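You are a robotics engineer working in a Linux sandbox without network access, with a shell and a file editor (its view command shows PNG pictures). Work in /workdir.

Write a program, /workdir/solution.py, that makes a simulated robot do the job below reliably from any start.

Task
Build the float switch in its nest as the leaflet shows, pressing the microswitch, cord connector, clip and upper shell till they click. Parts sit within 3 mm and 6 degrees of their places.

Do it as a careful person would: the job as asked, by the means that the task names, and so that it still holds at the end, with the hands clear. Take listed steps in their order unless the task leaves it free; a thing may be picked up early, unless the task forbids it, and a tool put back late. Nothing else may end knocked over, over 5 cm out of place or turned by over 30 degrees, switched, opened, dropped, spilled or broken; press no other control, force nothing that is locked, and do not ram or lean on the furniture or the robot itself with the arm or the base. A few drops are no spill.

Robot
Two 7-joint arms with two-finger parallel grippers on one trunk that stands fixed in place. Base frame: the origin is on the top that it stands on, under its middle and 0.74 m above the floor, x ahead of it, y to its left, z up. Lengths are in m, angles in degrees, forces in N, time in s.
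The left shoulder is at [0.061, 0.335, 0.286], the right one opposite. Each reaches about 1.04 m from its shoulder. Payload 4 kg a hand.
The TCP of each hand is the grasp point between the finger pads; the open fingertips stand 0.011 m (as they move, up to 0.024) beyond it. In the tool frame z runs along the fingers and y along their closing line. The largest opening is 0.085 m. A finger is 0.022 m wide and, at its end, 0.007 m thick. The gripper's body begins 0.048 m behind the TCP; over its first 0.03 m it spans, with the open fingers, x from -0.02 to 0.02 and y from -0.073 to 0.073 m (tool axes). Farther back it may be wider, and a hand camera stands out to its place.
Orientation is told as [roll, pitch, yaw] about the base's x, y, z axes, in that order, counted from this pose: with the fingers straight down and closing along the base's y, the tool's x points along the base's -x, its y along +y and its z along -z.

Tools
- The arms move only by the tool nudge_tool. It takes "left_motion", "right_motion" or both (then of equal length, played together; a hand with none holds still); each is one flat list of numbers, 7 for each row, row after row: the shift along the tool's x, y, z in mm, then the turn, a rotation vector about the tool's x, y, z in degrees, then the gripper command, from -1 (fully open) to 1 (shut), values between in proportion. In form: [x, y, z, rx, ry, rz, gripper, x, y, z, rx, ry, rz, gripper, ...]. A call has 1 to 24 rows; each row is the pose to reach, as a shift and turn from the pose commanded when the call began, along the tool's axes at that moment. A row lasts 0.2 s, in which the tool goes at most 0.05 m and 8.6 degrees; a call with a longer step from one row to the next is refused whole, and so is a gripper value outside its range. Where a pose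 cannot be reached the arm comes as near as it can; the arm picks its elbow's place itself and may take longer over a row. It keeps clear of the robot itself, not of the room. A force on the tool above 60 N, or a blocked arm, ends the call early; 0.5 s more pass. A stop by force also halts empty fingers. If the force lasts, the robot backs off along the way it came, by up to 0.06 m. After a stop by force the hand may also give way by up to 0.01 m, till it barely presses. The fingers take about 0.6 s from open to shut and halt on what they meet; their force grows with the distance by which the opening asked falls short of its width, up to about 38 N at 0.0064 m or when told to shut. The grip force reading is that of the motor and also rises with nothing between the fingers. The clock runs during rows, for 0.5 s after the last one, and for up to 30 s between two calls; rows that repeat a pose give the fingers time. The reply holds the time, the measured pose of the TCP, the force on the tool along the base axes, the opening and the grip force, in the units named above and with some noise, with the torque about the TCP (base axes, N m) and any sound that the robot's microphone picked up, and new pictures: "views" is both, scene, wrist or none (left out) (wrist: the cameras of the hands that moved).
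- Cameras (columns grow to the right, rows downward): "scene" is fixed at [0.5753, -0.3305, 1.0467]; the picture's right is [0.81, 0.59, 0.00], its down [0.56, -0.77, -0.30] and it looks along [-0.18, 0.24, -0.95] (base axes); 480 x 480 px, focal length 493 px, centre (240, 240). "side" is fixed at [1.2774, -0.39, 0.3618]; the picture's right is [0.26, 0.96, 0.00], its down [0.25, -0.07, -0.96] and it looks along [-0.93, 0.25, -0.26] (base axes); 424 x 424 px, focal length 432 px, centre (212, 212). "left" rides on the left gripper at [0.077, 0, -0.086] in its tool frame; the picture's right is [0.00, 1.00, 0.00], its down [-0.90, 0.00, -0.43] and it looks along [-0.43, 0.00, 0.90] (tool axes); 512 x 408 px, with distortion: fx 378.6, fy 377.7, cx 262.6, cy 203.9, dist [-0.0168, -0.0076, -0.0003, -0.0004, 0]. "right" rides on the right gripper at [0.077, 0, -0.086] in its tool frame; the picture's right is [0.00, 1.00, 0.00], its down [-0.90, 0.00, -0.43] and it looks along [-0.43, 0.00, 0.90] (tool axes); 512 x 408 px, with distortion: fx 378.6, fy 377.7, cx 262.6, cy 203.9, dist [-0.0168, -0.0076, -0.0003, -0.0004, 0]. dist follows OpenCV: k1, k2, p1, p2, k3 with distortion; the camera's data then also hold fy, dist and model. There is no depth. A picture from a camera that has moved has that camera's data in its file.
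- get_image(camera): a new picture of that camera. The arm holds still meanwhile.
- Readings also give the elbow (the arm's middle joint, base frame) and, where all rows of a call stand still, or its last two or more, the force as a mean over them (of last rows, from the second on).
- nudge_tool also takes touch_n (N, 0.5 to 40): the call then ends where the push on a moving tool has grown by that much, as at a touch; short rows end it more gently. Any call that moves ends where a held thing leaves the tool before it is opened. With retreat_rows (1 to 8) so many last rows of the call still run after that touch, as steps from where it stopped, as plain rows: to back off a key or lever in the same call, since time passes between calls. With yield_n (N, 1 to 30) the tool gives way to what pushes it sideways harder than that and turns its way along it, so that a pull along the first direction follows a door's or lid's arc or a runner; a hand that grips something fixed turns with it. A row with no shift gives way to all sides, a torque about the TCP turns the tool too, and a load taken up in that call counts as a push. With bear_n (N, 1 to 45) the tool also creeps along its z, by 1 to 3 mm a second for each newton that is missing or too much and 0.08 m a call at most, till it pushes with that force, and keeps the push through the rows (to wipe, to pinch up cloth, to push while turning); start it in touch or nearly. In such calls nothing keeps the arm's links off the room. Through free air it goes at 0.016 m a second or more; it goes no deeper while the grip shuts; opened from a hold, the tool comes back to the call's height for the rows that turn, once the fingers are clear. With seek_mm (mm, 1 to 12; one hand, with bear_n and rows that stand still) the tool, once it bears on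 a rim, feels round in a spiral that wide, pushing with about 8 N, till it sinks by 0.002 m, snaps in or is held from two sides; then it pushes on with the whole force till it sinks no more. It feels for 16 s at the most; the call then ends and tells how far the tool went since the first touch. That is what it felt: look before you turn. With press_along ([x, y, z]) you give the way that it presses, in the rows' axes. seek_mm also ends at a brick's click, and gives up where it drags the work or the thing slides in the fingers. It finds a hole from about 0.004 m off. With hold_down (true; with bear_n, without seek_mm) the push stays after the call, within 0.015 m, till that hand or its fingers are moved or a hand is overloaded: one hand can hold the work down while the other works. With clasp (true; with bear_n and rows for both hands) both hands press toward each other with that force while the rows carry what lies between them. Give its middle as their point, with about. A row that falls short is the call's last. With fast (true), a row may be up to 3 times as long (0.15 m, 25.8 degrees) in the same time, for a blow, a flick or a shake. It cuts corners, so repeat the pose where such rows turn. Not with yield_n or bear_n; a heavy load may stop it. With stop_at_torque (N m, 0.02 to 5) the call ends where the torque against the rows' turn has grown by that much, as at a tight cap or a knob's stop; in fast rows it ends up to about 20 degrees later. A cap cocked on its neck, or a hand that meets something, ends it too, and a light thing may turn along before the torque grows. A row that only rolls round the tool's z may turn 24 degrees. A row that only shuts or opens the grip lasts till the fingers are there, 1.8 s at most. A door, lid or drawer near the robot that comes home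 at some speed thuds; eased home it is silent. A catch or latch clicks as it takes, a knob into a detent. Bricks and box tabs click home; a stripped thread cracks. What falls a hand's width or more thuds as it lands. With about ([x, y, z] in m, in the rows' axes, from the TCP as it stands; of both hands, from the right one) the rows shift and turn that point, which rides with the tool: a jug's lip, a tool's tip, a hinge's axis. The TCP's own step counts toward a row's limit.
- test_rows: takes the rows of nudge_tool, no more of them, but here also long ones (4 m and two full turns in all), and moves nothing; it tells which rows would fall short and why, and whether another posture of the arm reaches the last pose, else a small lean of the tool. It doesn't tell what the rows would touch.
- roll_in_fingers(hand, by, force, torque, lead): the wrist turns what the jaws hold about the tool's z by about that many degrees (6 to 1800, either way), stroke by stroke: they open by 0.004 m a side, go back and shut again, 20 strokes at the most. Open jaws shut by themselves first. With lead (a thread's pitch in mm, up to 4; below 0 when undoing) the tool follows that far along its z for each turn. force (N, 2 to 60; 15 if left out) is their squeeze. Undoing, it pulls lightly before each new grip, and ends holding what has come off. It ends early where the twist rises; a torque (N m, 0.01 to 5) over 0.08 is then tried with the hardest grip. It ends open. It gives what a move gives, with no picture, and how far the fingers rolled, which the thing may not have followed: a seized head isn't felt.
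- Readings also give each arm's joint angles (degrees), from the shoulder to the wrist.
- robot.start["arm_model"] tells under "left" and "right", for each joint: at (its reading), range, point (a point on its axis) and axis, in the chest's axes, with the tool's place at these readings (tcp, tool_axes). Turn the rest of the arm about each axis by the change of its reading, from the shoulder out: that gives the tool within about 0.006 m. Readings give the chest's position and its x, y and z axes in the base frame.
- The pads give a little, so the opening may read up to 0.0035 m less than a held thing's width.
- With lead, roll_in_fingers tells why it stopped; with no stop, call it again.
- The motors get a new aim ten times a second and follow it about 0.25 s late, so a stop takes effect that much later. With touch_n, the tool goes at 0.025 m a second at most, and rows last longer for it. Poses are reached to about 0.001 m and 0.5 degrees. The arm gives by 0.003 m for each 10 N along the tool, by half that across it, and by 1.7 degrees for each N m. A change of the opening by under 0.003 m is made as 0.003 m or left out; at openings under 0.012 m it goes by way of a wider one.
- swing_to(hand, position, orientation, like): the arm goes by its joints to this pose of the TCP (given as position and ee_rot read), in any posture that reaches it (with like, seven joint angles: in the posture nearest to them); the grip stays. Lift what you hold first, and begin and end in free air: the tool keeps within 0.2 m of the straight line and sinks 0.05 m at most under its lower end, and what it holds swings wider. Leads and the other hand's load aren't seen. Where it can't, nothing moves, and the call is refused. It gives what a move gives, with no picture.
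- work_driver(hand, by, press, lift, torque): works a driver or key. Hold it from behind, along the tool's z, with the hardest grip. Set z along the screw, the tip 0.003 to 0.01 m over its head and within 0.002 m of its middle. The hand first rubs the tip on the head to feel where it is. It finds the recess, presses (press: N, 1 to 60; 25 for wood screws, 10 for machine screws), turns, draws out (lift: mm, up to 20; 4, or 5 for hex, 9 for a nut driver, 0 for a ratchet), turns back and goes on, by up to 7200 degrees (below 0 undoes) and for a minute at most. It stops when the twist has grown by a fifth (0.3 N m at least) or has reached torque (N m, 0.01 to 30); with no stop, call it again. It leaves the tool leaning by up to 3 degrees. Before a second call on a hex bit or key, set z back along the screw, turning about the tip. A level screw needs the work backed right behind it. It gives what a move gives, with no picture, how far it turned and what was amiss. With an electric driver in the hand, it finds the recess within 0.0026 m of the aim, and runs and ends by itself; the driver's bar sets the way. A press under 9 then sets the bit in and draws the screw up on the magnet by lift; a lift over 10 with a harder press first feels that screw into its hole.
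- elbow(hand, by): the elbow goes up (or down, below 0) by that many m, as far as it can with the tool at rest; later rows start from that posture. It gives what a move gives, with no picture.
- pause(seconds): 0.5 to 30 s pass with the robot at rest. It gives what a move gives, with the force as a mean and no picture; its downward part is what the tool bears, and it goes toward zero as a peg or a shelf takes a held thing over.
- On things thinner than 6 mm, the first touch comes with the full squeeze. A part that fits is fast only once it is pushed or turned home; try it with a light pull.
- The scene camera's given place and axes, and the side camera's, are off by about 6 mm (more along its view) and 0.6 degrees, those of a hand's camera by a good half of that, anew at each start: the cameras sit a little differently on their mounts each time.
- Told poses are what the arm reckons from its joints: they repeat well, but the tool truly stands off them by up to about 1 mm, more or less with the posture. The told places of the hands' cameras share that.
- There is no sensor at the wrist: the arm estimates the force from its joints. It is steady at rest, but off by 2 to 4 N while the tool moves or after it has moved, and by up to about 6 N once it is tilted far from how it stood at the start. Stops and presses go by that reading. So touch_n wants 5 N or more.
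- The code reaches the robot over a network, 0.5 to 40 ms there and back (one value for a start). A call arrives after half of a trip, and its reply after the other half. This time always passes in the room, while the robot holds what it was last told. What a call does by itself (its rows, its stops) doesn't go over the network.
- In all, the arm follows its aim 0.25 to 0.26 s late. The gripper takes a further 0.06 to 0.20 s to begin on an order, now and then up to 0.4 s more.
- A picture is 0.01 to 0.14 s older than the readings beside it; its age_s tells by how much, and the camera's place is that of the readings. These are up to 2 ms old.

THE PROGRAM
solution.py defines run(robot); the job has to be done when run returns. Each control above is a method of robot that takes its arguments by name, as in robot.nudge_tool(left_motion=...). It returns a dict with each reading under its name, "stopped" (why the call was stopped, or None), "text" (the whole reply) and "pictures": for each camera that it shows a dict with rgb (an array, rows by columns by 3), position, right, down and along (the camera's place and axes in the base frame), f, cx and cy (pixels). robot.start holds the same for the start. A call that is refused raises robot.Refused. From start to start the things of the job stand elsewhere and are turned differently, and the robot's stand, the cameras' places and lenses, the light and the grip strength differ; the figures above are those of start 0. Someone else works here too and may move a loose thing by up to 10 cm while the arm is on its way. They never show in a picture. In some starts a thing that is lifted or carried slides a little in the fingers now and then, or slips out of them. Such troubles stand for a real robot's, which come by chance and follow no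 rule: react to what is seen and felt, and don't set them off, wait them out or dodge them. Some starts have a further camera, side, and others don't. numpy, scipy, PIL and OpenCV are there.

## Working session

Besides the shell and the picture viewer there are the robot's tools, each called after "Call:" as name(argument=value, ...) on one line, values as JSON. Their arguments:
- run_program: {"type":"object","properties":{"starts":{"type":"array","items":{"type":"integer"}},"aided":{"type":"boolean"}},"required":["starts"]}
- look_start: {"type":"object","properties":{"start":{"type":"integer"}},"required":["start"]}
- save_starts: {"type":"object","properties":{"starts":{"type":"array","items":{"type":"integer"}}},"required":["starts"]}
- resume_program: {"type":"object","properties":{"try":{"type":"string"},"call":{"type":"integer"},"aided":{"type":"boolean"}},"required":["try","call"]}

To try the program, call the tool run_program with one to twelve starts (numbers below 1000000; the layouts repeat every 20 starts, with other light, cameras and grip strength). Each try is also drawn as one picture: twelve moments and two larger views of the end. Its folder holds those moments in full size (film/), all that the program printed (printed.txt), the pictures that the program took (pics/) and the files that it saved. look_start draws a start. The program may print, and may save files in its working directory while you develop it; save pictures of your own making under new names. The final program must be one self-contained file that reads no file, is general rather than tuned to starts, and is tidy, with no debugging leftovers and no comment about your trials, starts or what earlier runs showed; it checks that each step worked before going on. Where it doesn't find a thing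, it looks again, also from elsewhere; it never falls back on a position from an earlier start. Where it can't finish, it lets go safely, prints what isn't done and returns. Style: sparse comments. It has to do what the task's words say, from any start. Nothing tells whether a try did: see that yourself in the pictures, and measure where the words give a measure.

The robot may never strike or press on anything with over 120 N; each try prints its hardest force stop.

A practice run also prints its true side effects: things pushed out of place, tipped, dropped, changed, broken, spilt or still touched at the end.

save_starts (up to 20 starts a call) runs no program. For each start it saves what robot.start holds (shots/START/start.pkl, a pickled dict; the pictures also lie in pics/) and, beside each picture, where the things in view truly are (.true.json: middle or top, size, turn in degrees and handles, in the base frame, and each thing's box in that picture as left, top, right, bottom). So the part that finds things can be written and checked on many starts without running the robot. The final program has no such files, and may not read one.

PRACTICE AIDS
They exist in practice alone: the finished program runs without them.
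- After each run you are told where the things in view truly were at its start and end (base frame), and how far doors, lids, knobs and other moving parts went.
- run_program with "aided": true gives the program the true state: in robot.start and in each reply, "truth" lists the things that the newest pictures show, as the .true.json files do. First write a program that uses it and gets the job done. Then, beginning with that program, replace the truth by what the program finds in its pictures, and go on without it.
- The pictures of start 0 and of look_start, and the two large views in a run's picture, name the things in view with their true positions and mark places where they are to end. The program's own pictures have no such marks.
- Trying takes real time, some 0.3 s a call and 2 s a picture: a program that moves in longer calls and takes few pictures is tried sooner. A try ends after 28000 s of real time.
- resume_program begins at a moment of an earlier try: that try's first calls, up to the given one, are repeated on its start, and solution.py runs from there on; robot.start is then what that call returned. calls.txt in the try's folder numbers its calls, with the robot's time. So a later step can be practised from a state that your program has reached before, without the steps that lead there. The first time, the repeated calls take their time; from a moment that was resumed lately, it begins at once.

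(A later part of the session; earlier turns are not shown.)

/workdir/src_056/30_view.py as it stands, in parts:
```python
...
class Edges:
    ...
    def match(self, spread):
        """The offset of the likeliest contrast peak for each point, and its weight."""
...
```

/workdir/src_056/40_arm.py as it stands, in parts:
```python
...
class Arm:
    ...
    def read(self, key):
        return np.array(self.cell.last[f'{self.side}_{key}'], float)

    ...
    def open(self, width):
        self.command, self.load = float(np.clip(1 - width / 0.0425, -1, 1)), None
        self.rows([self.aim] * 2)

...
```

```bash
cd /workdir && cat runs/063_start157/notes.txt | cut -c1-220 | head -150
```

```text
nest (394.0 -88.8 0.0 | 0.0 0.0 -2.0) 0.846
leaflet (402.0 171.2 0.0 | 0.0 0.0 -8.0) 0.925
mount left [ 1.2218  0.2265 -4.1877] [ 0.0492 -0.2626 -0.2453] 0.752
mount left [ 1.2241  0.2459 -3.9119] [ 0.0485 -0.2573 -0.2395] 0.772
mount left [ 1.3543  0.1243 -4.3867] [ 0.0436 -0.3186 -0.2431] 0.765
mount left [ 1.2942  0.3634 -3.9107] [ 0.1215 -0.297  -0.2777] 0.773
nest (402.1 -99.3 0.8 | 0.0 -0.0 0.1) 0.735 [0.73, 0.3]
spot lower shell [ 0.2357 -0.2131  0.    ] [0.0]
spot microswitch [0.1868 0.0192 0.    ] [0.3, 4.4, 6.2]
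spot cord connector [ 0.3324 -0.2662  0.    ] [0.3, 2.9, 6.3]
spot ball cage [ 0.2253 -0.0354  0.    ] [0.3, 2.5, 2.7]
spot striker [0.2415 0.0376 0.    ] [0.6]
spot steel ball [ 0.5995 -0.1362  0.    ] [0.6, 3.3, 3.4]
spot clip [ 0.4602 -0.1775  0.    ] [1.0]
spot upper shell [0.4835 0.0343 0.    ] [0.3]
===== lower shell 22.7 15
recognise lower shell 0.716 (235.9 -215.0 0.5 | 0.0 0.0 -152.9) colour 0.008
grasp (0, 0) True left width 0.052 lie None
track (236.8 -215.2 0.5 | 0.0 0.0 -153.0) 0.764
track (237.1 -215.2 0.4 | 0.0 0.1 -153.0) 0.714
gripped (237.1 -215.3 0.4 | 0.3 0.1 -153.3) 0.643 width 0.052 in hand (0.2 -0.1 0.4 | 0.3 0.0 -0.3)
in hand (0.5 -0.0 -0.3 | 0.0 0.3 -0.0) kept 0.629 free 0.645 px 1.319 0.052
in hand (0.2 -0.0 -0.3 | -0.1 -0.1 -0.1) kept 0.672 free 0.678 px 0.212 0.052
nest moved (0.8 -0.3 0.2 | 0.0 -0.0 -0.0) 0.70
hover error (-0.4 -0.1 52.6 | -0.1 0.1 0.3)
in hand (0.2 0.0 -0.3 | -0.1 -0.1 -0.0) kept 0.654 free 0.659 px 0.225 0.052
nest moved (-0.0 -0.1 -0.6 | 0.0 -0.0 0.0) 0.71
hover error (0.4 0.2 8.1 | -0.1 0.1 0.3)
in hand (-0.1 0.0 0.1 | 0.0 -0.2 -0.0) kept 0.695 free 0.707 px 0.41 0.052
down (0.1 0.4 0.3 | 0.1 0.0 0.3) [-0.6  0.1  4.5] proud 0.289
nest moved (-0.3 0.3 0.3 | 0.0 -0.0 0.0) 0.72 / lower shell (0.1 0.2 0.0 | -0.0 0.0 0.2) 0.75
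built lower shell (-0.3 0.1 0.4 | -0.3 0.5 0.2) 0.756 
===== microswitch 69.8 37
recognise microswitch 0.671 (189.4 20.8 -0.1 | 0.0 -0.0 32.0) colour 0.23
recognise striker 0.659 (246.4 37.8 -0.1 | 0.0 -0.0 38.3) colour 1.936
grasp (0, 0) True right width 0.028 lie None
mount right [ 2.0752 -1.7705  3.1948] [0.0629 0.2138 0.0914] 0.73
mount right [ 2.1598 -2.1061  2.3321] [-0.0088  0.1935  0.1233] 0.756
mount right [ 2.1308 -2.0175  2.7827] [0.0026 0.1976 0.0939] 0.763
mount right [ 2.1662 -2.2924  2.2342] [-0.0365  0.1918  0.1079] 0.752
track (190.9 18.4 -0.2 | 0.0 -0.0 31.4) 0.736
track (191.0 18.7 -0.6 | -0.0 0.0 31.6) 0.659
gripped (191.2 18.9 -0.6 | -0.0 0.1 31.1) 0.567 width 0.028 in hand (0.1 0.0 0.1 | 0.2 0.3 -0.5)
in hand (-1.0 -0.0 -0.9 | 0.0 0.8 0.1) kept 0.717 free 0.765 px 0.631 0.028
in hand (-1.0 -0.0 -1.0 | 0.0 -0.7 0.2) kept 0.626 free 0.726 px 1.28 0.028
nest moved (0.1 -4.0 -3.3 | -0.0 -0.0 -0.2) 0.78 / lower shell (0.5 0.3 0.0 | -0.0 -0.0 0.1) 0.77
hover error (-0.2 3.4 44.6 | -0.0 0.2 0.2)
in hand (-1.2 -0.0 -0.9 | -0.0 2.7 0.1) kept 0.628 free 0.743 px 0.792 0.028
nest moved (-0.0 0.1 -0.6 | -0.0 0.0 0.0) 0.73 / lower shell (0.5 0.2 0.0 | -0.0 0.0 0.2) 0.68
hover error (-0.9 -0.5 10.4 | -0.0 0.1 0.2)
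   [nudge_tool t=111.0] stopped in row 5 (right hand): the force on the tool changed by as much as was asked; the commanded pose now lies on the row's line, as far along as the tool got
in hand (-1.7 -0.0 -1.4 | -0.0 3.3 0.1) kept 0.653 free 0.778 px 1.033 0.028
down (0.0 0.3 9.0 | -0.0 0.2 0.2) [-0.8 -0.3  1. ] proud 9.049
in hand (-1.6 0.0 -1.4 | -0.0 3.3 0.1) kept 0.643 free 0.761 px 1.037 0.028
nest moved (-0.1 0.1 -0.0 | -0.0 0.0 0.0) 0.75 / lower shell (0.5 0.3 0.0 | -0.0 0.0 0.2) 0.70
hover error (-0.2 -0.0 15.4 | -0.0 0.1 0.2)
in hand (-1.4 0.0 -1.2 | -0.0 2.9 0.1) kept 0.635 free 0.762 px 0.893 0.028
nest moved (-0.1 -0.1 -0.0 | -0.0 0.0 -0.0) 0.74 / lower shell (0.4 0.3 0.0 | -0.0 0.0 0.2) 0.67
hover error (-0.1 -0.1 9.9 | -0.0 0.1 0.2)
   [nudge_tool t=116.8] stopped in row 6 (right hand): the force on the tool changed by as much as was asked; the commanded pose now lies on the row's line, as far along as the tool got
in hand (-1.6 -0.0 -1.4 | -0.0 3.2 0.1) kept 0.651 free 0.768 px 1.036 0.028
down (0.3 0.1 9.2 | -0.0 0.2 0.2) [-0.8 -0.1  1.6] proud 9.278
in hand (-1.5 -0.0 -1.2 | -0.0 3.1 0.1) kept 0.623 free 0.74 px 0.942 0.028
nest moved (0.0 0.0 0.1 | -0.0 0.0 0.0) 0.75 / lower shell (0.6 0.3 0.0 | -0.0 0.0 0.2) 0.69
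hover error (-0.9 -0.2 14.7 | -0.0 0.1 0.2)
in hand (-1.4 -0.0 -1.2 | -0.0 3.0 0.1) kept 0.657 free 0.768 px 0.919 0.028
nest moved (0.1 0.0 0.0 | -0.0 0.0 -0.0) 0.75 / lower shell (0.5 0.3 0.0 | -0.0 0.0 0.1) 0.67
hover error (-0.0 0.5 10.2 | -0.0 0.1 0.3)
   [nudge_tool t=123.7] stopped in row 12 (right hand): the force on the tool changed by as much as was asked; the commanded pose now lies on the row's line, as far along as the tool got
in hand (-1.0 -0.0 -0.7 | 0.0 2.5 0.3) kept 0.679 free 0.774 px 0.731 0.028
down (0.0 0.1 3.2 | -0.0 0.2 0.2) [-0.6  0.3  1.1] proud 3.223
nest moved (0.0 -0.1 -0.1 | -0.0 0.0 -0.1) 0.79 / lower shell (-0.1 0.2 0.0 | -0.0 0.0 0.5) 0.70
built microswitch (0.1 0.2 1.2 | 0.1 0.4 0.4) 0.79 
   [nudge_tool t=132.8] stopped in row 13 (right hand): the force on the tool changed by as much as was asked; the commanded pose now lies on the row's line, as far along as the tool got
press touch (0.1 -0.0 -0.4 | 0.0 -0.2 -0.3) [-1.   0.4  1.6]
   [nudge_tool t=134.3] heard: snap
push 0.01 [ 1.3 -1.4 18. ] (-0.1 0.1 0.7 | 0.2 0.5 -0.2)
===== cord connector 138.5 90
recognise cord connector 0.599 (336.2 -269.1 -0.0 | -0.0 -0.0 -166.5) colour 0.104
grasp (0, 0) True left width 0.016 lie None
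track (336.0 -266.3 0.1 | -0.0 -0.0 -165.9) 0.628
track (335.5 -266.3 0.1 | 0.0 -0.0 -166.2) 0.603
gripped (335.7 -266.2 0.2 | 0.1 -0.1 -165.7) 0.663 width 0.016 in hand (-0.3 0.0 0.1 | 0.1 -0.1 0.2)
in hand (-0.0 0.0 0.0 | 0.0 0.2 -0.0) kept 0.742 free 0.748 px 0.068 0.016
in hand (-0.1 -0.0 -0.1 | -0.0 0.1 -0.1) kept 0.707 free 0.713 px 0.136 0.016
nest moved (1.1 3.1 4.2 | 0.0 -0.0 0.3) 0.75 / lower shell (-0.2 0.5 0.0 | -0.0 0.0 0.4) 0.57
hover error (-0.8 -3.4 45.8 | -0.2 -0.1 -0.4)
in hand (0.1 0.0 0.3 | -0.0 0.6 -0.2) kept 0.736 free 0.75 px 0.317 0.016
nest moved (-0.2 0.1 -0.2 | 0.0 0.0 0.0) 0.72 / lower shell (-0.6 0.4 0.0 | 0.0 0.0 0.4) 0.57
hover error (-0.6 0.2 17.0 | -0.2 -0.0 0.0)
in hand (0.2 -0.0 0.6 | 0.0 1.1 -0.1) kept 0.685 free 0.722 px 0.605 0.016
down (-0.4 -0.2 0.6 | -0.2 -0.0 -0.1) [0.4 0.2 1.2] proud 0.592
nest moved (0.1 0.1 0.0 | -0.0 0.0 -0.1) 0.76 / lower shell (-0.4 0.2 -0.0 | 0.0 -0.0 0.4) 0.67
built cord connector (-0.2 -0.2 0.9 | 0.1 0.2 0.2) 0.674 
press touch (-0.2 0.1 0.3 | -0.4 0.0 0.0) [-0.4  0.   7. ]
push 0.01 [ 0.7 -0.1 15. ] (-0.6 0.0 0.4 | -0.7 0.3 -0.1)
push 0.013 [ 0.4  0.4 19.4] (-0.6 0.0 0.5 | -0.8 0.4 -0.1)
push 0.016 [ 0.6  0.2 21.9] (-0.7 -0.1 0.7 | -1.0 0.6 -0.1)
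   [nudge_tool t=188.7] heard: snap
push 0.019 [ 3.3 -2.  23.7] (-0.5 -0.4 1.1 | -1.2 0.8 -0.1)
===== ball cage 192.9 123
recognise ball cage 0.609 (228.5 -37.1 0.6 | -0.0 -0.0 173.7) colour 0.276
recognise striker 0.772 (245.6 38.1 -0.0 | 0.0 0.0 39.1) colour 2.77
grasp (0, 0) True left width 0.027 lie None
track (229.0 -36.9 0.9 | -0.0 -0.0 173.9) 0.674
track (229.2 -36.8 0.9 | -0.0 -0.0 173.8) 0.664
gripped (228.9 -36.9 0.9 | 0.0 0.0 173.8) 0.639 width 0.027 in hand (0.1 0.0 0.3 | 0.1 -0.3 0.1)
in hand (-0.1 -0.0 -0.0 | -0.0 0.4 -0.0) kept 0.613 free 0.618 px 0.258 0.027
   [swing_to t=211.4] stopped (left hand): the held thing left the tool; the commanded pose is now the measured one
NOTE resync (125.0 44.7 0.9 | 0.3 0.2 -136.7)
TROUBLE Trouble('the ball cage slipped out of the fingers') 211.4 136
===== ball cage 211.4 136
guesses ball cage [5.56, 5.38, 4.87, 4.71, 4.52, 4.33, 4.15, 3.91]
astray ball cage score 17.265 share 0.73 [300.  -42.3   8.4] yaw -179.264 lean 179.989 
astray took 3.818 views 139 141
grasp (42, 0) False right width 0.046 lie 90.021
track (300.2 -43.7 14.5 | 178.9 0.3 -179.0) 0.657
TROUBLE Trouble('the ball cage is not as it was seen') 234.7 146
===== ball cage 234.7 146
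guesses ball cage [7.39, 7.11, 5.46, 5.07, 4.77, 4.57, 4.54, 4.48]
astray ball cage score 16.137 share 0.69 [299.9 -45.5   5.8] yaw -179.22 lean 179.985 
astray took 5.227 views 148 150
grasp (48, 0) False right width 0.046 lie 90.012
track (299.9 -45.0 13.9 | -179.1 0.0 -178.5) 0.754
track (300.0 -45.5 12.8 | 179.4 0.1 -179.3) 0.847
gripped (300.2 -45.2 12.7 | 179.2 0.1 -179.4) 0.836 width 0.046 in hand (0.0 -0.2 -0.1 | -0.3 0.0 0.2)
set down at (318.0 8.7 13.5 | 90.0 0.0 90.1)
===== ball cage 284.4 166
guesses ball cage [7.77, 7.47, 6.19, 6.06, 5.19, 4.72, 4.43, 4.42]
astray ball cage score 10.641 share 0.456 [325.9  10.   13. ] yaw -89.754 lean 89.973 
astray took 16.663 views 170 172
grasp (36, 0) False right width 0.046 lie 0.0
track (321.3 9.7 12.7 | -90.9 -0.2 -89.9) 0.457
TROUBLE Trouble('the ball cage is not as it was seen') 318.0 177
===== ball cage 318.0 177
guesses ball cage [8.75, 8.5, 6.83, 6.61, 6.0, 5.98, 5.5, 5.41]
astray ball cage score 12.077 share 0.472 [327.9  10.1  12.7] yaw 89.983 lean 90.031 
astray took 16.98 views 179 181
grasp (48, 0) False right width 0.046 lie 0.0
track (318.6 9.4 12.3 | 90.3 -0.1 90.2) 0.676
track (318.4 9.3 10.8 | 89.9 -0.0 90.3) 0.615
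gripped (318.0 9.0 10.7 | 89.8 0.1 90.2) 0.545 width 0.046 in hand (-0.2 -0.8 -0.3 | -0.4 0.1 -0.1)
set down at (350.0 8.7 0.0 | 0.0 0.0 90.1)
===== ball cage 387.5 199
guesses ball cage [8.69, 8.33, 7.45, 7.32, 7.07, 6.99, 6.38, 6.11]
astray ball cage score 16.919 share 0.707 [350.6  10.    6.2] yaw 90.156 lean 179.99 
astray took 4.797 views 203 205
grasp (48, 0) False right width 0.046 lie 90.021
track (350.9 9.7 14.3 | -178.0 -0.0 89.9) 0.894
track (350.3 10.0 12.5 | -179.7 -0.0 90.1) 0.839
```

```bash
cd /workdir && cat runs/063_start157/notes.txt | cut -c1-200 | sed -n 150,300p
```

```text
track (350.3 10.0 12.5 | -179.7 -0.0 90.1) 0.839
gripped (349.8 10.2 12.5 | -179.9 0.0 90.2) 0.756 width 0.046 in hand (-0.1 -0.6 0.3 | -0.2 0.2 0.1)
set down at (366.0 8.7 13.5 | 90.0 -0.0 90.1)
===== ball cage 442.9 223
guesses ball cage [8.7, 8.4, 6.99, 6.96, 5.87, 5.81, 5.47, 5.47]
astray ball cage score 13.333 share 0.537 [374.3   9.8  12.1] yaw 90.593 lean 90.014 
astray took 5.308 views 227 229
recognise upper shell 0.645 (498.8 50.2 -0.0 | -0.0 -0.0 2.7) colour 0.23
grasp (42, 0) False right width 0.046 lie 0.0
track (382.2 8.3 10.7 | -89.9 0.3 90.2) 0.654
track (382.5 8.3 10.6 | -90.2 0.3 90.0) 0.627
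gripped (382.0 8.5 10.7 | -90.4 0.3 90.4) 0.727 width 0.046 in hand (-0.1 -0.3 0.1 | -0.3 -0.2 0.2)
set down at (398.0 8.7 0.0 | 0.0 0.0 -89.9)
===== ball cage 499.3 246
guesses ball cage [9.16, 8.61, 7.87, 7.72, 7.69, 7.69, 6.97, 6.82]
astray ball cage score 21.181 share 0.691 [398.8  11.7   8.5] yaw -89.812 lean 0.033 
astray took 6.013 views 249 251
recognise upper shell 0.878 (488.2 30.1 0.4 | -0.0 -0.0 -61.1) colour 0.86
grasp (0, 0) True left width 0.027 lie None
track (398.5 11.6 0.8 | -0.0 -0.0 -89.9) 0.719
track (398.6 11.6 0.8 | -0.0 -0.0 -89.9) 0.652
gripped (398.4 11.6 0.8 | -0.1 -0.0 -89.8) 0.585 width 0.027 in hand (0.2 -0.1 -0.2 | -0.2 -0.0 -0.2)
in hand (0.0 -0.0 0.0 | -0.0 -0.1 0.0) kept 0.64 free 0.641 px 0.054 0.027
in hand (0.2 0.0 0.3 | 0.0 -0.2 0.0) kept 0.654 free 0.654 px 0.179 0.027
nest moved (-0.9 0.3 -0.2 | -0.0 0.0 -0.0) 0.88 / lower shell (-0.1 0.3 -0.0 | -0.0 -0.0 0.5) 0.67
hover error (0.6 -0.5 43.2 | 0.1 -0.1 -0.0)
in hand (0.2 0.0 0.3 | 0.0 -0.2 -0.0) kept 0.655 free 0.654 px 0.203 0.027
nest moved (0.3 -0.2 -0.2 | -0.0 -0.0 -0.0) 0.88 / lower shell (-0.1 0.4 -0.0 | -0.0 -0.0 0.5) 0.67
hover error (0.3 -0.2 21.0 | 0.1 -0.1 -0.1)
in hand (0.1 0.0 0.3 | 0.1 0.2 0.0) kept 0.701 free 0.708 px 0.297 0.027
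down (0.6 -0.4 -0.0 | -0.1 -0.0 -0.2) [-0.1  0.5  3.6] proud -0.009
nest moved (-0.2 0.3 -0.1 | -0.0 -0.0 0.0) 0.88 / lower shell (-0.1 0.2 -0.0 | -0.0 -0.0 0.7) 0.69 / ball cage (0.3 -0.2 0.0 | 0.0 0.0 -0.1) 0.69
built ball cage (0.6 -0.2 0.5 | 0.1 0.1 -0.1) 0.71 
===== striker 552.9 272
recognise striker 0.746 (246.3 37.3 -0.1 | 0.0 0.0 39.6) colour 1.687
grasp (0, 0) True left width 0.018 lie None
track (246.1 37.5 -0.1 | 0.0 0.0 39.2) 0.822
track (246.1 37.4 -0.2 | 0.0 0.0 38.8) 0.76
gripped (246.1 37.4 -0.2 | -0.0 0.1 38.2) 0.76 width 0.018 in hand (-0.2 0.1 -0.1 | -0.0 0.3 -0.4)
in hand (-0.5 -0.0 -0.8 | -0.0 -0.3 0.1) kept 0.693 free 0.751 px 0.297 0.018
in hand (-0.3 -0.1 -0.1 | 0.0 1.2 0.3) kept 0.637 free 0.706 px 0.579 0.018
nest moved (0.1 -0.3 0.2 | -0.0 -0.0 0.0) 0.88 / lower shell (-0.0 0.3 -0.0 | -0.0 -0.0 0.7) 0.61 / ball cage (0.4 -0.3 0.0 | 0.0 0.0 0.0) 0.65
hover error (-0.3 0.4 36.0 | -0.1 0.2 0.1)
in hand (0.3 -0.1 0.6 | 0.0 1.2 0.3) kept 0.667 free 0.737 px 0.684 0.018
nest moved (0.1 0.1 -0.1 | -0.0 -0.0 -0.0) 0.87 / lower shell (-0.1 0.4 -0.0 | -0.0 -0.0 0.5) 0.59 / ball cage (0.5 -0.3 -0.0 | 0.0 -0.0 -0.1) 0.62
hover error (-1.5 0.1 18.1 | -0.1 0.2 0.4)
in hand (-0.1 -0.0 0.3 | 0.0 1.7 0.2) kept 0.55 free 0.643 px 0.672 0.018
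down (0.1 -0.1 -0.7 | -0.0 0.2 0.3) [-0.6  1.1  2.1] proud -0.652
nest moved (-0.1 -0.1 0.0 | -0.0 -0.0 0.0) 0.88 / lower shell (0.6 0.2 -0.0 | -0.0 -0.0 0.8) 0.57 / ball cage (0.5 -0.3 0.0 | 0.0 0.0 -0.1) 0.68
built striker (-0.0 -0.5 0.6 | -0.7 0.6 0.6) 0.741 
===== steel ball 581.5 294
recognise steel ball 0.368 (602.5 -138.4 -0.0 | -0.0 -0.0 -0.4) colour 0.182
grasp (0, 0) True right width 0.019 lie None
track (602.7 -138.4 -0.0 | 0.0 0.0 120.3) 0.346
track (602.7 -139.1 -0.0 | 0.0 0.0 120.0) 0.299
TROUBLE Trouble('the fingers did not close on the steel ball') 601.2 305
===== steel ball 601.2 305
guesses steel ball [3.07, 2.68, 2.56, 2.22, 1.72, 1.55, -inf, -inf]
astray steel ball score 2.59 share 0.287 [ 618.  -131.5    9.3] yaw -6.606 lean 0.001 
astray took 0.513 views 307 309
grasp (0, 0) True right width 0.019 lie None
track (618.0 -127.3 -0.2 | -0.0 -0.0 40.2) 0.47
track (618.3 -126.7 -0.2 | -0.0 -0.0 42.0) 0.419
TROUBLE Trouble('the fingers did not close on the steel ball') 621.1 318
===== steel ball 621.1 318
guesses steel ball [3.49, 2.82, 2.6, 2.51, 1.71, -inf, -inf, -inf]
astray steel ball score 3.434 share 0.348 [ 630.3 -136.     9.5] yaw 4.395 lean 0.0 
astray took 0.436 views 320 322
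grasp (0, 0) True right width 0.019 lie None
track (630.1 -138.5 -0.1 | 0.0 0.0 161.2) 0.415
track (630.5 -138.8 -0.1 | -0.0 0.0 158.9) 0.29
TROUBLE Trouble('the fingers did not close on the steel ball') 642.0 331
===== steel ball 642.0 331
guesses steel ball [2.98, 1.69, 1.59, -0.4, -inf]
astray steel ball score 3.443 share 0.348 [ 639.  -120.7    9.4] yaw 5.614 lean 0.003 
astray took 0.47 views 333 335
grasp (0, 0) True right width 0.019 lie None
track (636.3 -118.0 -0.1 | -0.0 0.0 100.6) 0.467
track (636.3 -117.3 -0.2 | 0.0 -0.0 98.8) 0.284
TROUBLE Trouble('the fingers did not close on the steel ball') 663.3 344
===== steel ball 663.3 344
guesses steel ball [3.26, 2.86, 1.71]
astray steel ball score 3.651 share 0.364 [ 655.4 -114.2    9.4] yaw -5.182 lean 0.001 
astray took 0.555 views 346 348
grasp (0, 0) True right width 0.019 lie None
track (657.6 -119.1 -0.1 | -0.0 -0.0 139.6) 0.255
track (657.9 -117.8 -0.1 | 0.0 0.0 141.6) 0.349
TROUBLE Trouble('the fingers did not close on the steel ball') 685.5 357
===== steel ball 685.5 357
guesses steel ball [3.05, 0.83, -0.18, -inf, -inf, -inf]
astray steel ball score 2.66 share 0.292 [ 673.5 -100.7    9.4] yaw 2.745 lean 0.002 
astray took 0.383 views 359 361
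grasp (0, 0) True right width 0.019 lie None
track (672.6 -97.3 -0.1 | 0.0 -0.0 79.2) 0.491
track (672.2 -96.4 -0.1 | 0.0 -0.0 79.9) 0.338
TROUBLE Trouble('the fingers did not close on the steel ball') 706.5 370
===== steel ball 706.5 370
guesses steel ball [3.37, 0.66, -0.44]
astray steel ball score 3.483 share 0.351 [692.3 -98.7   9.3] yaw -0.566 lean 0.001 
astray took 0.388 views 372 374
grasp (0, 0) True right width 0.019 lie None
track (693.6 -104.4 -0.2 | -0.0 0.0 99.8) 0.259
track (692.4 -104.0 -0.2 | 0.0 0.0 100.9) 0.353
TROUBLE Trouble('the fingers did not close on the steel ball') 729.4 383
===== steel ball 729.4 383
guesses steel ball [2.91, 0.56, -0.39]
astray steel ball score 1.799 share 0.23 [ 714.5 -100.2    9.5] yaw 3.303 lean 0.0 
astray took 0.354 views 385 387
grasp (0, 0) True right width 0.019 lie None
track (713.6 -94.6 -0.1 | 0.0 -0.0 79.5) 0.464
track (713.6 -93.5 -0.1 | -0.0 -0.0 81.5) 0.361
TROUBLE Trouble('the fingers did not close on the steel ball') 752.4 396
===== steel ball 752.4 396
guesses steel ball [3.33, 2.95, 1.71]
astray steel ball score 3.447 share 0.349 [737.5 -97.1   9.4] yaw -3.514 lean 0.0 
astray took 0.49 views 398 400
grasp (-8, 0) False right width 0.019 lie 0.0
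track (737.1 -102.2 -0.1 | 0.0 0.0 80.3) 0.262
track (735.7 -102.9 -0.1 | -0.0 0.0 79.0) 0.349
gripped (735.6 -103.5 -0.2 | 0.0 0.0 80.0) 0.356 width 0.018 in hand (-0.9 0.1 -0.3 | 0.3 -0.1 -0.2)
set down at (662.0 -111.3 -0.0 | 0.0 0.0 0.1)
   [swing_to t=795.5] heard: thud / stopped (right hand): the held thing left the tool; the commanded pose is now the measured one
NOTE resync (-43.9 3.9 -2.6 | 5.6 -0.5 132.2)
TROUBLE Trouble('the steel ball slipped out of the fingers') 795.5 412
===== steel ball 795.5 412
guesses steel ball [3.44, 3.35, 2.62, -inf]
astray steel ball score 3.323 share 0.34 [ 706.1 -102.2    9.5] yaw 5.08 lean 0.001 
astray took 0.407 views 415 417
grasp (0, 0) True right width 0.019 lie None
track (706.3 -105.9 -0.0 | -0.0 -0.0 140.0) 0.261
track (706.6 -106.0 -0.0 | -0.0 0.0 137.9) 0.295
TROUBLE Trouble('the fingers did not close on the steel ball') 817.1 426
===== steel ball 817.1 426
guesses steel ball [3.05, 0.86, -0.09, -inf]
astray steel ball score 2.337 share 0.269 [719.8 -93.    9.6] yaw -0.172 lean 0.001 
astray took 0.418 views 428 430
grasp (0, 0) True right width 0.019 lie None
track (720.0 -87.8 0.1 | -0.0 -0.0 40.3) 0.416
track (721.5 -87.2 0.0 | 0.0 -0.0 39.9) 0.343
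TROUBLE Trouble('the fingers did not close on the steel ball') 837.2 439
===== steel ball 837.2 439
guesses steel ball [3.3, 2.11, 0.48]
astray steel ball score 3.679 share 0.365 [731.9 -99.1   9.4] yaw -4.017 lean 0.0 
astray took 0.49 views 441 443
grasp (0, 0) True right width 0.019 lie None
track (729.3 -98.8 -0.1 | -0.0 0.0 100.5) 0.444
track (729.8 -98.2 -0.1 | -0.0 0.0 101.2) 0.338
TROUBLE Trouble('the fingers did not close on the steel ball') 858.4 452
===== steel ball 858.4 452
guesses steel ball [3.19, 0.88, 0.4]
astray steel ball score 3.518 share 0.354 [753.5 -94.    9.4] yaw -5.844 lean 0.001 
```

```bash
cd /workdir && python3 - <<'E'
import glob,re
import numpy as np
# per run: nest z as seen by each arm, mount z
rows=[]
for d in sorted(glob.glob('runs/0[3-6]*')):
    try: L=open(d+'/notes.txt').read().splitlines()
    except: continue
    if '>>>>> LIVE' in L: continue
    m={}
    z=None;zs={'left':[],'right':[]};side=None
    for l in L:
        a=re.match(r'mount (\w+) \[\s*(\S+)\s+(\S+)\s+([^\s\]]+)',l)
        if a: m.setdefault(a[1],[]).append(float(a[4])); side=a[1]
        a=re.match(r'nest \((\S+) (\S+) (\S+) \|.*\[',l)
        if a: z=float(a[3])
        a=re.match(r'grasp .* (left|right) width',l)
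        if a: side=a[1]
        a=re.match(r'nest moved \((\S+) (\S+) (\S+) \|[^)]*\) (\S+)',l)
        if a and z is not None:
            if float(a[4])>0.45: z+=float(a[3])
            zs[side].append(z)
    print(d.split('/')[-1],{s:(round(np.median(v),1),round(np.std(v),1),len(v)) for s,v in zs.items() if v},{s:round(np.median(v),1) for s,v in m.items()})
E
```

```text
030_start33 {'left': (np.float64(0.3), np.float64(0.3), 35), 'right': (np.float64(-0.8), np.float64(0.1), 27)} {'left': np.float64(-3.4), 'right': np.float64(1.5)}
030_start34 {'left': (np.float64(0.3), np.float64(0.2), 9), 'right': (np.float64(-0.6), np.float64(0.2), 19)} {'left': np.float64(3.8), 'right': np.float64(-0.2)}
030_start35 {'left': (np.float64(-0.3), np.float64(0.3), 30)} {'left': np.float64(-0.8), 'right': np.float64(-0.6)}
030_start37 {'left': (np.float64(0.8), np.float64(0.1), 3), 'right': (np.float64(-0.7), np.float64(0.1), 27)} {'left': np.float64(-1.3), 'right': np.float64(-3.0)}
030_start38 {'left': (np.float64(0.4), np.float64(0.1), 7), 'right': (np.float64(-0.4), np.float64(0.2), 21)} {'left': np.float64(1.8), 'right': np.float64(-3.5)}
030_start39 {'left': (np.float64(-0.0), np.float64(0.1), 17), 'right': (np.float64(-1.4), np.float64(0.2), 11)} {'left': np.float64(-0.9), 'right': np.float64(2.1)}
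030_start40 {} {'left': np.float64(-0.2), 'right': np.float64(2.4)}
030_start41 {'left': (np.float64(0.4), np.float64(0.1), 4), 'right': (np.float64(-0.8), np.float64(0.2), 26)} {'right': np.float64(4.8), 'left': np.float64(3.3)}
030_start42 {'left': (np.float64(0.0), np.float64(0.2), 13), 'right': (np.float64(-0.7), np.float64(0.2), 15)} {'left': np.float64(2.7), 'right': np.float64(7.8)}
030_start43 {'left': (np.float64(-0.2), np.float64(0.1), 31), 'right': (np.float64(-1.1), np.float64(0.2), 3)} {'left': np.float64(-6.5), 'right': np.float64(3.7)}
030_start44 {'left': (np.float64(0.0), np.float64(0.2), 10), 'right': (np.float64(-2.4), np.float64(0.3), 18)} {'left': np.float64(-1.6), 'right': np.float64(-8.3)}
030_start47 {'left': (np.float64(0.1), np.float64(0.2), 23), 'right': (np.float64(0.7), np.float64(0.2), 8)} {'left': np.float64(1.5), 'right': np.float64(-3.0)}
036_start33 {'left': (np.float64(0.2), np.float64(0.2), 9), 'right': (np.float64(-0.8), np.float64(0.2), 19)} {'left': np.float64(-3.4), 'right': np.float64(1.5)}
036_start40 {'left': (np.float64(0.1), np.float64(0.2), 4), 'right': (np.float64(-0.8), np.float64(0.2), 24)} {'right': np.float64(2.6), 'left': np.float64(-0.2)}
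036_start45 {'left': (np.float64(0.0), np.float64(0.1), 26), 'right': (np.float64(-0.2), np.float64(0.2), 4)} {'left': np.float64(-3.2), 'right': np.float64(6.7)}
036_start46 {'right': (np.float64(-0.6), np.float64(0.2), 28)} {'left': np.float64(-2.4), 'right': np.float64(-2.7)}
036_start48 {'left': (np.float64(-0.2), np.float64(0.1), 12), 'right': (np.float64(-0.9), np.float64(0.2), 17)} {'left': np.float64(6.2), 'right': np.float64(-3.7)}
036_start49 {'left': (np.float64(-0.0), np.float64(0.1), 7), 'right': (np.float64(-0.9), np.float64(0.2), 22)} {'right': np.float64(-1.6), 'left': np.float64(0.2)}
036_start50 {'left': (np.float64(-0.4), np.float64(0.3), 14), 'right': (np.float64(-1.0), np.float64(0.1), 14)} {'left': np.float64(-5.0), 'right': np.float64(-2.0)}
036_start51 {'left': (np.float64(-0.0), np.float64(0.2), 17), 'right': (np.float64(-0.5), np.float64(0.3), 11)} {'left': np.float64(4.5), 'right': np.float64(7.7)}
036_start52 {'left': (np.float64(0.9), np.float64(0.1), 11), 'right': (np.float64(-0.2), np.float64(0.1), 17)} {'left': np.float64(-1.0), 'right': np.float64(0.3)}
036_start53 {'left': (np.float64(0.4), np.float64(0.1), 9), 'right': (np.float64(-0.6), np.float64(0.1), 19)} {'left': np.float64(-1.8), 'right': np.float64(-2.5)}
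036_start54 {'left': (np.float64(0.2), np.float64(0.1), 10), 'right': (np.float64(0.1), np.float64(0.2), 19)} {'left': np.float64(-1.1), 'right': np.float64(-2.7)}
036_start55 {'left': (np.float64(0.3), np.float64(0.2), 30)} {'left': np.float64(-4.7), 'right': np.float64(4.7)}
037_start57 {'left': (np.float64(0.1), np.float64(0.1), 12), 'right': (np.float64(-0.3), np.float64(0.3), 13)} {'left': np.float64(0.4), 'right': np.float64(-2.6)}
037_start58 {'left': (np.float64(0.6), np.float64(0.1), 15), 'right': (np.float64(-0.6), np.float64(0.1), 11)} {'left': np.float64(-6.2), 'right': np.float64(1.5)}
037_start59 {'left': (np.float64(-0.3), np.float64(0.2), 15), 'right': (np.float64(-1.2), np.float64(0.2), 9)} {'left': np.float64(0.9), 'right': np.float64(-1.9)}
037_start60 {'left': (np.float64(1.1), np.float64(0.1), 3), 'right': (np.float64(-0.9), np.float64(0.2), 21)} {'left': np.float64(-1.0), 'right': np.float64(7.9)}
037_start61 {'left': (np.float64(0.6), np.float64(0.1), 6), 'right': (np.float64(-0.6), np.float64(0.2), 19)} {'left': np.float64(3.6), 'right': np.float64(-8.1)}
037_start62 {'left': (np.float64(0.4), np.float64(0.2), 22), 'right': (np.float64(-3.4), np.float64(1.3), 20)} {'left': np.float64(-2.7), 'right': np.float64(-8.1)}
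037_start63 {'left': (np.float64(0.3), np.float64(0.2), 21), 'right': (np.float64(-0.8), np.float64(0.0), 3)} {'left': np.float64(-2.0), 'right': np.float64(2.9)}
037_start64 {'left': (np.float64(0.4), np.float64(0.2), 6), 'right': (np.float64(-1.2), np.float64(0.2), 18)} {'right': np.float64(-1.7), 'left': np.float64(-3.5)}
037_start65 {'left': (np.float64(0.1), np.float64(0.2), 21), 'right': (np.float64(-0.7), np.float64(0.1), 3)} {'left': np.float64(-4.3), 'right': np.float64(-0.7)}
037_start66 {'left': (np.float64(0.1), np.float64(0.2), 12), 'right': (np.float64(-1.0), np.float64(0.2), 12)} {'left': np.float64(-2.5), 'right': np.float64(-6.5)}
037_start67 {'left': (np.float64(0.2), np.float64(0.2), 32), 'right': (np.float64(-0.6), np.float64(0.1), 9)} {'left': np.float64(5.9), 'right': np.float64(2.5)}
037_start68 {'left': (np.float64(0.1), np.float64(0.2), 12), 'right': (np.float64(0.0), np.float64(0.2), 12)} {'left': np.float64(-6.4), 'right': np.float64(-0.7)}
038_start62 {'left': (np.float64(0.1), np.float64(0.1), 12), 'right': (np.float64(-0.8), np.float64(0.1), 12)} {'left': np.float64(-2.6), 'right': np.float64(-8.1)}
038_start67 {'left': (np.float64(0.2), np.float64(0.2), 15), 'right': (np.float64(-0.6), np.float64(0.1), 10)} {'left': np.float64(5.9), 'right': np.float64(2.5)}
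038_start69 {'left': (np.float64(0.2), np.float64(0.0), 3), 'right': (np.float64(-1.1), np.float64(0.3), 21)} {'right': np.float64(2.4), 'left': np.float64(-3.1)}
038_start70 {'left': (np.float64(0.6), np.float64(0.2), 22), 'right': (np.float64(-1.4), np.float64(0.2), 16)} {'left': np.float64(6.3), 'right': np.float64(2.8)}
038_start71 {'left': (np.float64(-0.8), np.float64(0.2), 11), 'right': (np.float64(-1.0), np.float64(0.1), 15)} {'right': np.float64(4.8), 'left': np.float64(-2.1)}
038_start72 {'left': (np.float64(0.2), np.float64(0.3), 12), 'right': (np.float64(-1.0), np.float64(0.2), 12)} {'left': np.float64(-4.0), 'right': np.float64(7.5)}
038_start73 {'left': (np.float64(0.4), np.float64(0.1), 9), 'right': (np.float64(-0.6), np.float64(0.2), 16)} {'left': np.float64(5.4), 'right': np.float64(4.9)}
038_start74 {'left': (np.float64(0.1), np.float64(0.1), 12), 'right': (np.float64(-0.4), np.float64(0.1), 12)} {'left': np.float64(1.9), 'right': np.float64(3.5)}
038_start75 {'left': (np.float64(-0.4), np.float64(0.2), 24)} {'left': np.float64(5.0), 'right': np.float64(-2.4)}
038_start77 {'left': (np.float64(0.2), np.float64(0.2), 15), 'right': (np.float64(-0.5), np.float64(0.2), 15)} {'left': np.float64(1.4), 'right': np.float64(-2.8)}
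038_start78 {'left': (np.float64(0.2), np.float64(0.1), 12), 'right': (np.float64(-0.6), np.float64(0.1), 14)} {'left': np.float64(-5.0), 'right': np.float64(2.8)}
038_start79 {'left': (np.float64(0.4), np.float64(0.1), 15), 'right': (np.float64(-1.6), np.float64(0.2), 13)} {'left': np.float64(-4.9), 'right': np.float64(-8.1)}
039_start80 {'left': (np.float64(-0.4), np.float64(0.1), 3), 'right': (np.float64(-0.8), np.float64(0.2), 21)} {'left': np.float64(1.2), 'right': np.float64(4.0)}
039_start81 {'left': (np.float64(0.4), np.float64(0.0), 3), 'right': (np.float64(-0.5), np.float64(0.3), 21)} {'left': np.float64(2.2), 'right': np.float64(1.4)}
039_start82 {'left': (np.float64(-0.5), np.float64(0.1), 14), 'right': (np.float64(-0.8), np.float64(0.2), 12)} {'left': np.float64(-1.0), 'right': np.float64(3.3)}
039_start83 {'left': (np.float64(-1.7), np.float64(0.1), 21), 'right': (np.float64(-0.9), np.float64(0.1), 3)} {'left': np.float64(-8.1), 'right': np.float64(-2.4)}
039_start84 {'left': (np.float64(-0.3), np.float64(0.1), 3), 'right': (np.float64(-0.8), np.float64(0.1), 22)} {'left': np.float64(6.5), 'right': np.float64(-0.8)}
039_start85 {'left': (np.float64(0.1), np.float64(0.1), 6), 'right': (np.float64(-0.6), np.float64(0.1), 3)} {'left': np.float64(6.7), 'right': np.float64(7.6)}
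039_start86 {'left': (np.float64(0.6), np.float64(0.2), 15), 'right': (np.float64(-0.9), np.float64(0.1), 14)} {'left': np.float64(4.7), 'right': np.float64(-0.3)}
039_start87 {'left': (np.float64(-0.2), np.float64(0.1), 18), 'right': (np.float64(-0.4), np.float64(0.1), 6)} {'left': np.float64(0.7), 'right': np.float64(-5.3)}
039_start88 {'left': (np.float64(0.4), np.float64(0.2), 9), 'right': (np.float64(-0.4), np.float64(0.2), 15)} {'left': np.float64(2.2), 'right': np.float64(3.9)}
039_start89 {'left': (np.float64(-0.6), np.float64(0.1), 3), 'right': (np.float64(0.6), np.float64(0.2), 20)} {'right': np.float64(7.7), 'left': np.float64(7.8)}
039_start90 {'left': (np.float64(0.0), np.float64(0.1), 15), 'right': (np.float64(-0.8), np.float64(0.2), 9)} {'left': np.float64(3.3), 'right': np.float64(0.7)}
039_start91 {'left': (np.float64(0.4), np.float64(0.1), 10), 'right': (np.float64(-0.7), np.float64(0.1), 15)} {'left': np.float64(-7.3), 'right': np.float64(-0.6)}
040_start100 {'left': (np.float64(0.6), np.float64(0.1), 3), 'right': (np.float64(-0.4), np.float64(0.1), 21)} {'left': np.float64(2.6), 'right': np.float64(0.3)}
040_start101 {'left': (np.float64(1.4), np.float64(0.1), 3), 'right': (np.float64(-0.7), np.float64(0.2), 23)} {'left': np.float64(-2.5), 'right': np.float64(3.9)}
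040_start102 {'left': (np.float64(0.1), np.float64(0.1), 12), 'right': (np.float64(-0.6), np.float64(0.1), 12)} {'left': np.float64(0.2), 'right': np.float64(0.1)}
040_start105 {'left': (np.float64(-0.2), np.float64(0.2), 52), 'right': (np.float64(-0.2), np.float64(0.0), 3)} {'left': np.float64(-0.9), 'right': np.float64(-0.0)}
040_start85 {'left': (np.float64(0.0), np.float64(0.2), 22), 'right': (np.float64(-0.8), np.float64(0.1), 3)} {'left': np.float64(6.8), 'right': np.float64(7.6)}
040_start92 {'left': (np.float64(-0.2), np.float64(0.1), 12), 'right': (np.float64(-0.6), np.float64(0.1), 12)} {'left': np.float64(2.7), 'right': np.float64(2.7)}
040_start93 {'left': (np.float64(0.1), np.float64(0.2), 9), 'right': (np.float64(-0.9), np.float64(0.2), 15)} {'left': np.float64(0.2), 'right': np.float64(-1.2)}
040_start94 {'left': (np.float64(0.2), np.float64(0.2), 20), 'right': (np.float64(-1.9), np.float64(0.1), 7)} {'left': np.float64(-3.4), 'right': np.float64(9.5)}
040_start95 {'left': (np.float64(0.9), np.float64(0.1), 27)} {'left': np.float64(6.1), 'right': np.float64(1.6)}
040_start97 {'left': (np.float64(0.4), np.float64(0.2), 3), 'right': (np.float64(-1.3), np.float64(0.2), 23)} {'left': np.float64(-3.3), 'right': np.float64(-2.2)}
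040_start98 {'left': (np.float64(0.5), np.float64(0.3), 15), 'right': (np.float64(3.4), np.float64(0.2), 21)} {'left': np.float64(2.0), 'right': np.float64(10.8)}
040_start99 {'left': (np.float64(-0.0), np.float64(0.1), 15), 'right': (np.float64(-1.5), np.float64(0.2), 9)} {'left': np.float64(-2.4), 'right': np.float64(1.5)}
041_start103 {'left': (np.float64(-0.1), np.float64(0.2), 18), 'right': (np.float64(-1.4), np.float64(0.2), 6)} {'left': np.float64(2.8), 'right': np.float64(-7.3)}
041_start104 {'left': (np.float64(0.1), np.float64(0.1), 6), 'right': (np.float64(-0.5), np.float64(0.2), 18)} {'left': np.float64(3.1), 'right': np.float64(-3.1)}
041_start105 {'left': (np.float64(-0.4), np.float64(0.2), 21), 'right': (np.float64(-0.3), np.float64(0.0), 3)} {'left': np.float64(-0.9), 'right': np.float64(0.0)}
041_start106 {'left': (np.float64(-0.1), np.float64(0.2), 12), 'right': (np.float64(-0.6), np.float64(0.2), 15)} {'left': np.float64(12.5), 'right': np.float64(-1.8)}
041_start107 {'left': (np.float64(-0.6), np.float64(0.1), 18), 'right': (np.float64(-0.8), np.float64(0.1), 7)} {'left': np.float64(-1.5), 'right': np.float64(1.3)}
041_start108 {'left': (np.float64(0.4), np.float64(0.1), 3), 'right': (np.float64(-0.3), np.float64(0.3), 10)} {'left': np.float64(10.8), 'right': np.float64(0.8)}
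041_start109 {'left': (np.float64(0.1), np.float64(0.1), 6), 'right': (np.float64(-0.1), np.float64(0.1), 18)} {'left': np.float64(-1.0), 'right': np.float64(-1.2)}
041_start110 {'left': (np.float64(0.3), np.float64(0.2), 12), 'right': (np.float64(-1.3), np.float64(0.5), 12)} {'left': np.float64(-6.9), 'right': np.float64(1.9)}
041_start111 {'left': (np.float64(0.8), np.float64(0.1), 16), 'right': (np.float64(-1.1), np.float64(0.2), 9)} {'left': np.float64(-3.0), 'right': np.float64(-8.0)}
041_start112 {'left': (np.float64(0.8), np.float64(0.1), 9), 'right': (np.float64(-0.5), np.float64(0.1), 17)} {'left': np.float64(1.7), 'right': np.float64(5.8)}
041_start113 {'left': (np.float64(0.2), np.float64(0.2), 23), 'right': (np.float64(-0.8), np.float64(0.1), 3)} {'left': np.float64(-0.0), 'right': np.float64(-1.3)}
041_start98 {'left': (np.float64(0.3), np.float64(0.2), 7), 'right': (np.float64(-0.9), np.float64(0.1), 18)} {'left': np.float64(2.0), 'right': np.float64(15.1)}
042_start108 {'left': (np.float64(0.1), np.float64(0.2), 18), 'right': (np.float64(-0.5), np.float64(0.3), 20)} {'left': np.float64(10.8), 'right': np.float64(0.8)}
042_start63 {'left': (np.float64(-0.0), np.float64(0.3), 30), 'right': (np.float64(-0.7), np.float64(0.3), 17)} {'left': np.float64(-1.9), 'right': np.float64(2.7)}
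042_start69 {'right': (np.float64(-1.0), np.float64(0.4), 30)} {'right': np.float64(2.4), 'left': np.float64(-3.1)}
042_start85 {'left': (np.float64(0.0), np.float64(0.2), 14), 'right': (np.float64(-0.8), np.float64(0.1), 5)} {'left': np.float64(6.7), 'right': np.float64(7.6)}
043_start108 {'left': (np.float64(0.1), np.float64(0.1), 9), 'right': (np.float64(-0.5), np.float64(0.2), 17)} {'left': np.float64(10.8), 'right': np.float64(0.8)}
043_start114 {'left': (np.float64(0.6), np.float64(0.2), 18), 'right': (np.float64(-0.8), np.float64(0.3), 6)} {'left': np.float64(3.1), 'right': np.float64(-0.3)}
043_start115 {'left': (np.float64(0.3), np.float64(0.1), 24)} {'left': np.float64(-1.1), 'right': np.float64(0.6)}
043_start117 {'left': (np.float64(0.5), np.float64(0.0), 3)} {'left': np.float64(0.7), 'right': np.float64(3.7)}
043_start118 {'left': (np.float64(0.5), np.float64(0.3), 6), 'right': (np.float64(-0.4), np.float64(0.2), 18)} {'left': np.float64(5.1), 'right': np.float64(1.2)}
043_start119 {'left': (np.float64(-0.1), np.float64(0.1), 15), 'right': (np.float64(-0.3), np.float64(0.1), 9)} {'left': np.float64(-4.9), 'right': np.float64(-7.3)}
043_start120 {'left': (np.float64(-1.0), np.float64(0.1), 3), 'right': (np.float64(-0.7), np.float64(0.1), 21)} {'left': np.float64(1.0), 'right': np.float64(3.9)}
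043_start121 {'left': (np.float64(0.8), np.float64(0.0), 3), 'right': (np.float64(-0.8), np.float64(0.2), 23)} {'right': np.float64(3.6), 'left': np.float64(-6.7)}
043_start122 {'left': (np.float64(0.2), np.float64(0.1), 15), 'right': (np.float64(-0.4), np.float64(0.1), 11)} {'left': np.float64(-1.6), 'right': np.float64(-2.1)}
043_start123 {'left': (np.float64(0.1), np.float64(0.2), 21), 'right': (np.float64(-1.1), np.float64(0.2), 3)} {'left': np.float64(2.3), 'right': np.float64(-0.7)}
043_start124 {'left': (np.float64(0.1), np.float64(0.2), 6), 'right': (np.float64(-0.8), np.float64(0.2), 18)} {'left': np.float64(-3.7), 'right': np.float64(-1.8)}
043_start125 {'left': (np.float64(0.6), np.float64(0.3), 22), 'right': (np.float64(-1.0), np.float64(0.3), 3)} {'left': np.float64(2.2), 'right': np.float64(-3.8)}
044_start117 {'left': (np.float64(0.4), np.float64(0.3), 15), 'right': (np.float64(-1.1), np.float64(0.3), 11)} {'left': np.float64(0.7), 'right': np.float64(3.7)}
046_start126 {'left': (np.float64(0.0), np.float64(0.2), 12), 'right': (np.float64(-1.2), np.float64(0.1), 14)} {'left': np.float64(2.8), 'right': np.float64(1.6)}
046_start127 {'left': (np.float64(0.3), np.float64(0.2), 12), 'right': (np.float64(-0.5), np.float64(0.2), 12)} {'left': np.float64(-4.4), 'right': np.float64(-5.7)}
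046_start128 {'left': (np.float64(0.1), np.float64(0.1), 12), 'right': (np.float64(-1.1), np.float64(0.2), 12)} {'left': np.float64(2.0), 'right': np.float64(-0.3)}
046_start129 {'left': (np.float64(-0.1), np.float64(0.3), 3), 'right': (np.float64(-1.3), np.float64(0.2), 22)} {'right': np.float64(6.4), 'left': np.float64(-3.9)}
046_start130 {'left': (np.float64(0.2), np.float64(0.1), 6), 'right': (np.float64(-0.7), np.float64(0.2), 21)} {'left': np.float64(5.0), 'right': np.float64(-2.7)}
046_start131 {'left': (np.float64(0.4), np.float64(0.1), 15), 'right': (np.float64(0.0), np.float64(0.1), 9)} {'left': np.float64(-5.2), 'right': np.float64(2.8)}
046_start132 {'left': (np.float64(-0.0), np.float64(0.1), 12), 'right': (np.float64(0.1), np.float64(0.1), 13)} {'left': np.float64(3.1), 'right': np.float64(-1.0)}
046_start133 {'left': (np.float64(0.4), np.float64(0.1), 6), 'right': (np.float64(-0.5), np.float64(0.2), 18)} {'left': np.float64(6.0), 'right': np.float64(5.9)}
046_start134 {'left': (np.float64(-0.1), np.float64(0.1), 12), 'right': (np.float64(-0.5), np.float64(0.2), 18)} {'left': np.float64(0.9), 'right': np.float64(1.3)}
046_start135 {'left': (np.float64(0.1), np.float64(0.2), 24), 'right': (np.float64(-0.4), np.float64(0.0), 1)} {'left': np.float64(-4.0), 'right': np.float64(4.2)}
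046_start137 {'left': (np.float64(0.0), np.float64(0.1), 12), 'right': (np.float64(-0.4), np.float64(0.2), 15)} {'left': np.float64(3.8), 'right': np.float64(-2.3)}
046_start138 {'left': (np.float64(0.0), np.float64(0.1), 6), 'right': (np.float64(-0.5), np.float64(0.1), 18)} {'left': np.float64(2.7), 'right': np.float64(-1.1)}
056_start139 {'left': (np.float64(0.1), np.float64(0.2), 15), 'right': (np.float64(-1.0), np.float64(0.2), 11)} {'left': np.float64(-0.3), 'right': np.float64(-3.8)}
056_start140 {'right': (np.float64(-0.6), np.float64(0.2), 24)} {'left': np.float64(6.0), 'right': np.float64(5.0)}
056_start141 {'left': (np.float64(-0.1), np.float64(0.1), 6), 'right': (np.float64(-0.6), np.float64(0.2), 19)} {'left': np.float64(-2.5), 'right': np.float64(1.5)}
056_start142 {'left': (np.float64(0.2), np.float64(0.2), 12), 'right': (np.float64(-0.2), np.float64(0.1), 12)} {'left': np.float64(7.2), 'right': np.float64(-1.5)}
056_start143 {'left': (np.float64(-0.1), np.float64(0.2), 17), 'right': (np.float64(-1.2), np.float64(0.1), 9)} {'left': np.float64(-0.3), 'right': np.float64(-1.6)}
056_start144 {'left': (np.float64(-0.4), np.float64(0.2), 3), 'right': (np.float64(-0.4), np.float64(0.3), 21)} {'right': np.float64(-4.2), 'left': np.float64(-7.3)}
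056_start145 {'left': (np.float64(0.2), np.float64(0.2), 22), 'right': (np.float64(-0.5), np.float64(0.0), 3)} {'left': np.float64(-0.4), 'right': np.float64(-0.3)}
056_start146 {'left': (np.float64(-0.1), np.float64(0.1), 12), 'right': (np.float64(-1.1), np.float64(0.1), 12)} {'left': np.float64(-3.9), 'right': np.float64(-6.3)}
056_start147 {'left': (np.float64(0.0), np.float64(0.2), 18), 'right': (np.float64(-0.6), np.float64(0.1), 8)} {'left': np.float64(-2.0), 'right': np.float64(6.7)}
056_start148 {'left': (np.float64(-0.1), np.float64(0.1), 9), 'right': (np.float64(-1.8), np.float64(0.2), 15)} {'left': np.float64(-1.8), 'right': np.float64(1.2)}
056_start149 {'left': (np.float64(-0.5), np.float64(0.0), 3), 'right': (np.float64(-1.2), np.float64(0.2), 21)} {'right': np.float64(-2.2), 'left': np.float64(-8.4)}
056_start150 {'left': (np.float64(-0.4), np.float64(0.2), 13), 'right': (np.float64(-0.7), np.float64(0.2), 12)} {'left': np.float64(1.2), 'right': np.float64(5.0)}
063_start157 {'left': (np.float64(0.6), np.float64(0.2), 12), 'right': (np.float64(-3.2), np.float64(0.2), 7)} {'left': np.float64(-4.0), 'right': np.float64(2.6)}
063_start159 {'left': (np.float64(0.4), np.float64(0.2), 15), 'right': (np.float64(-0.9), np.float64(0.2), 9)} {'left': np.float64(2.2), 'right': np.float64(-8.4)}
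```

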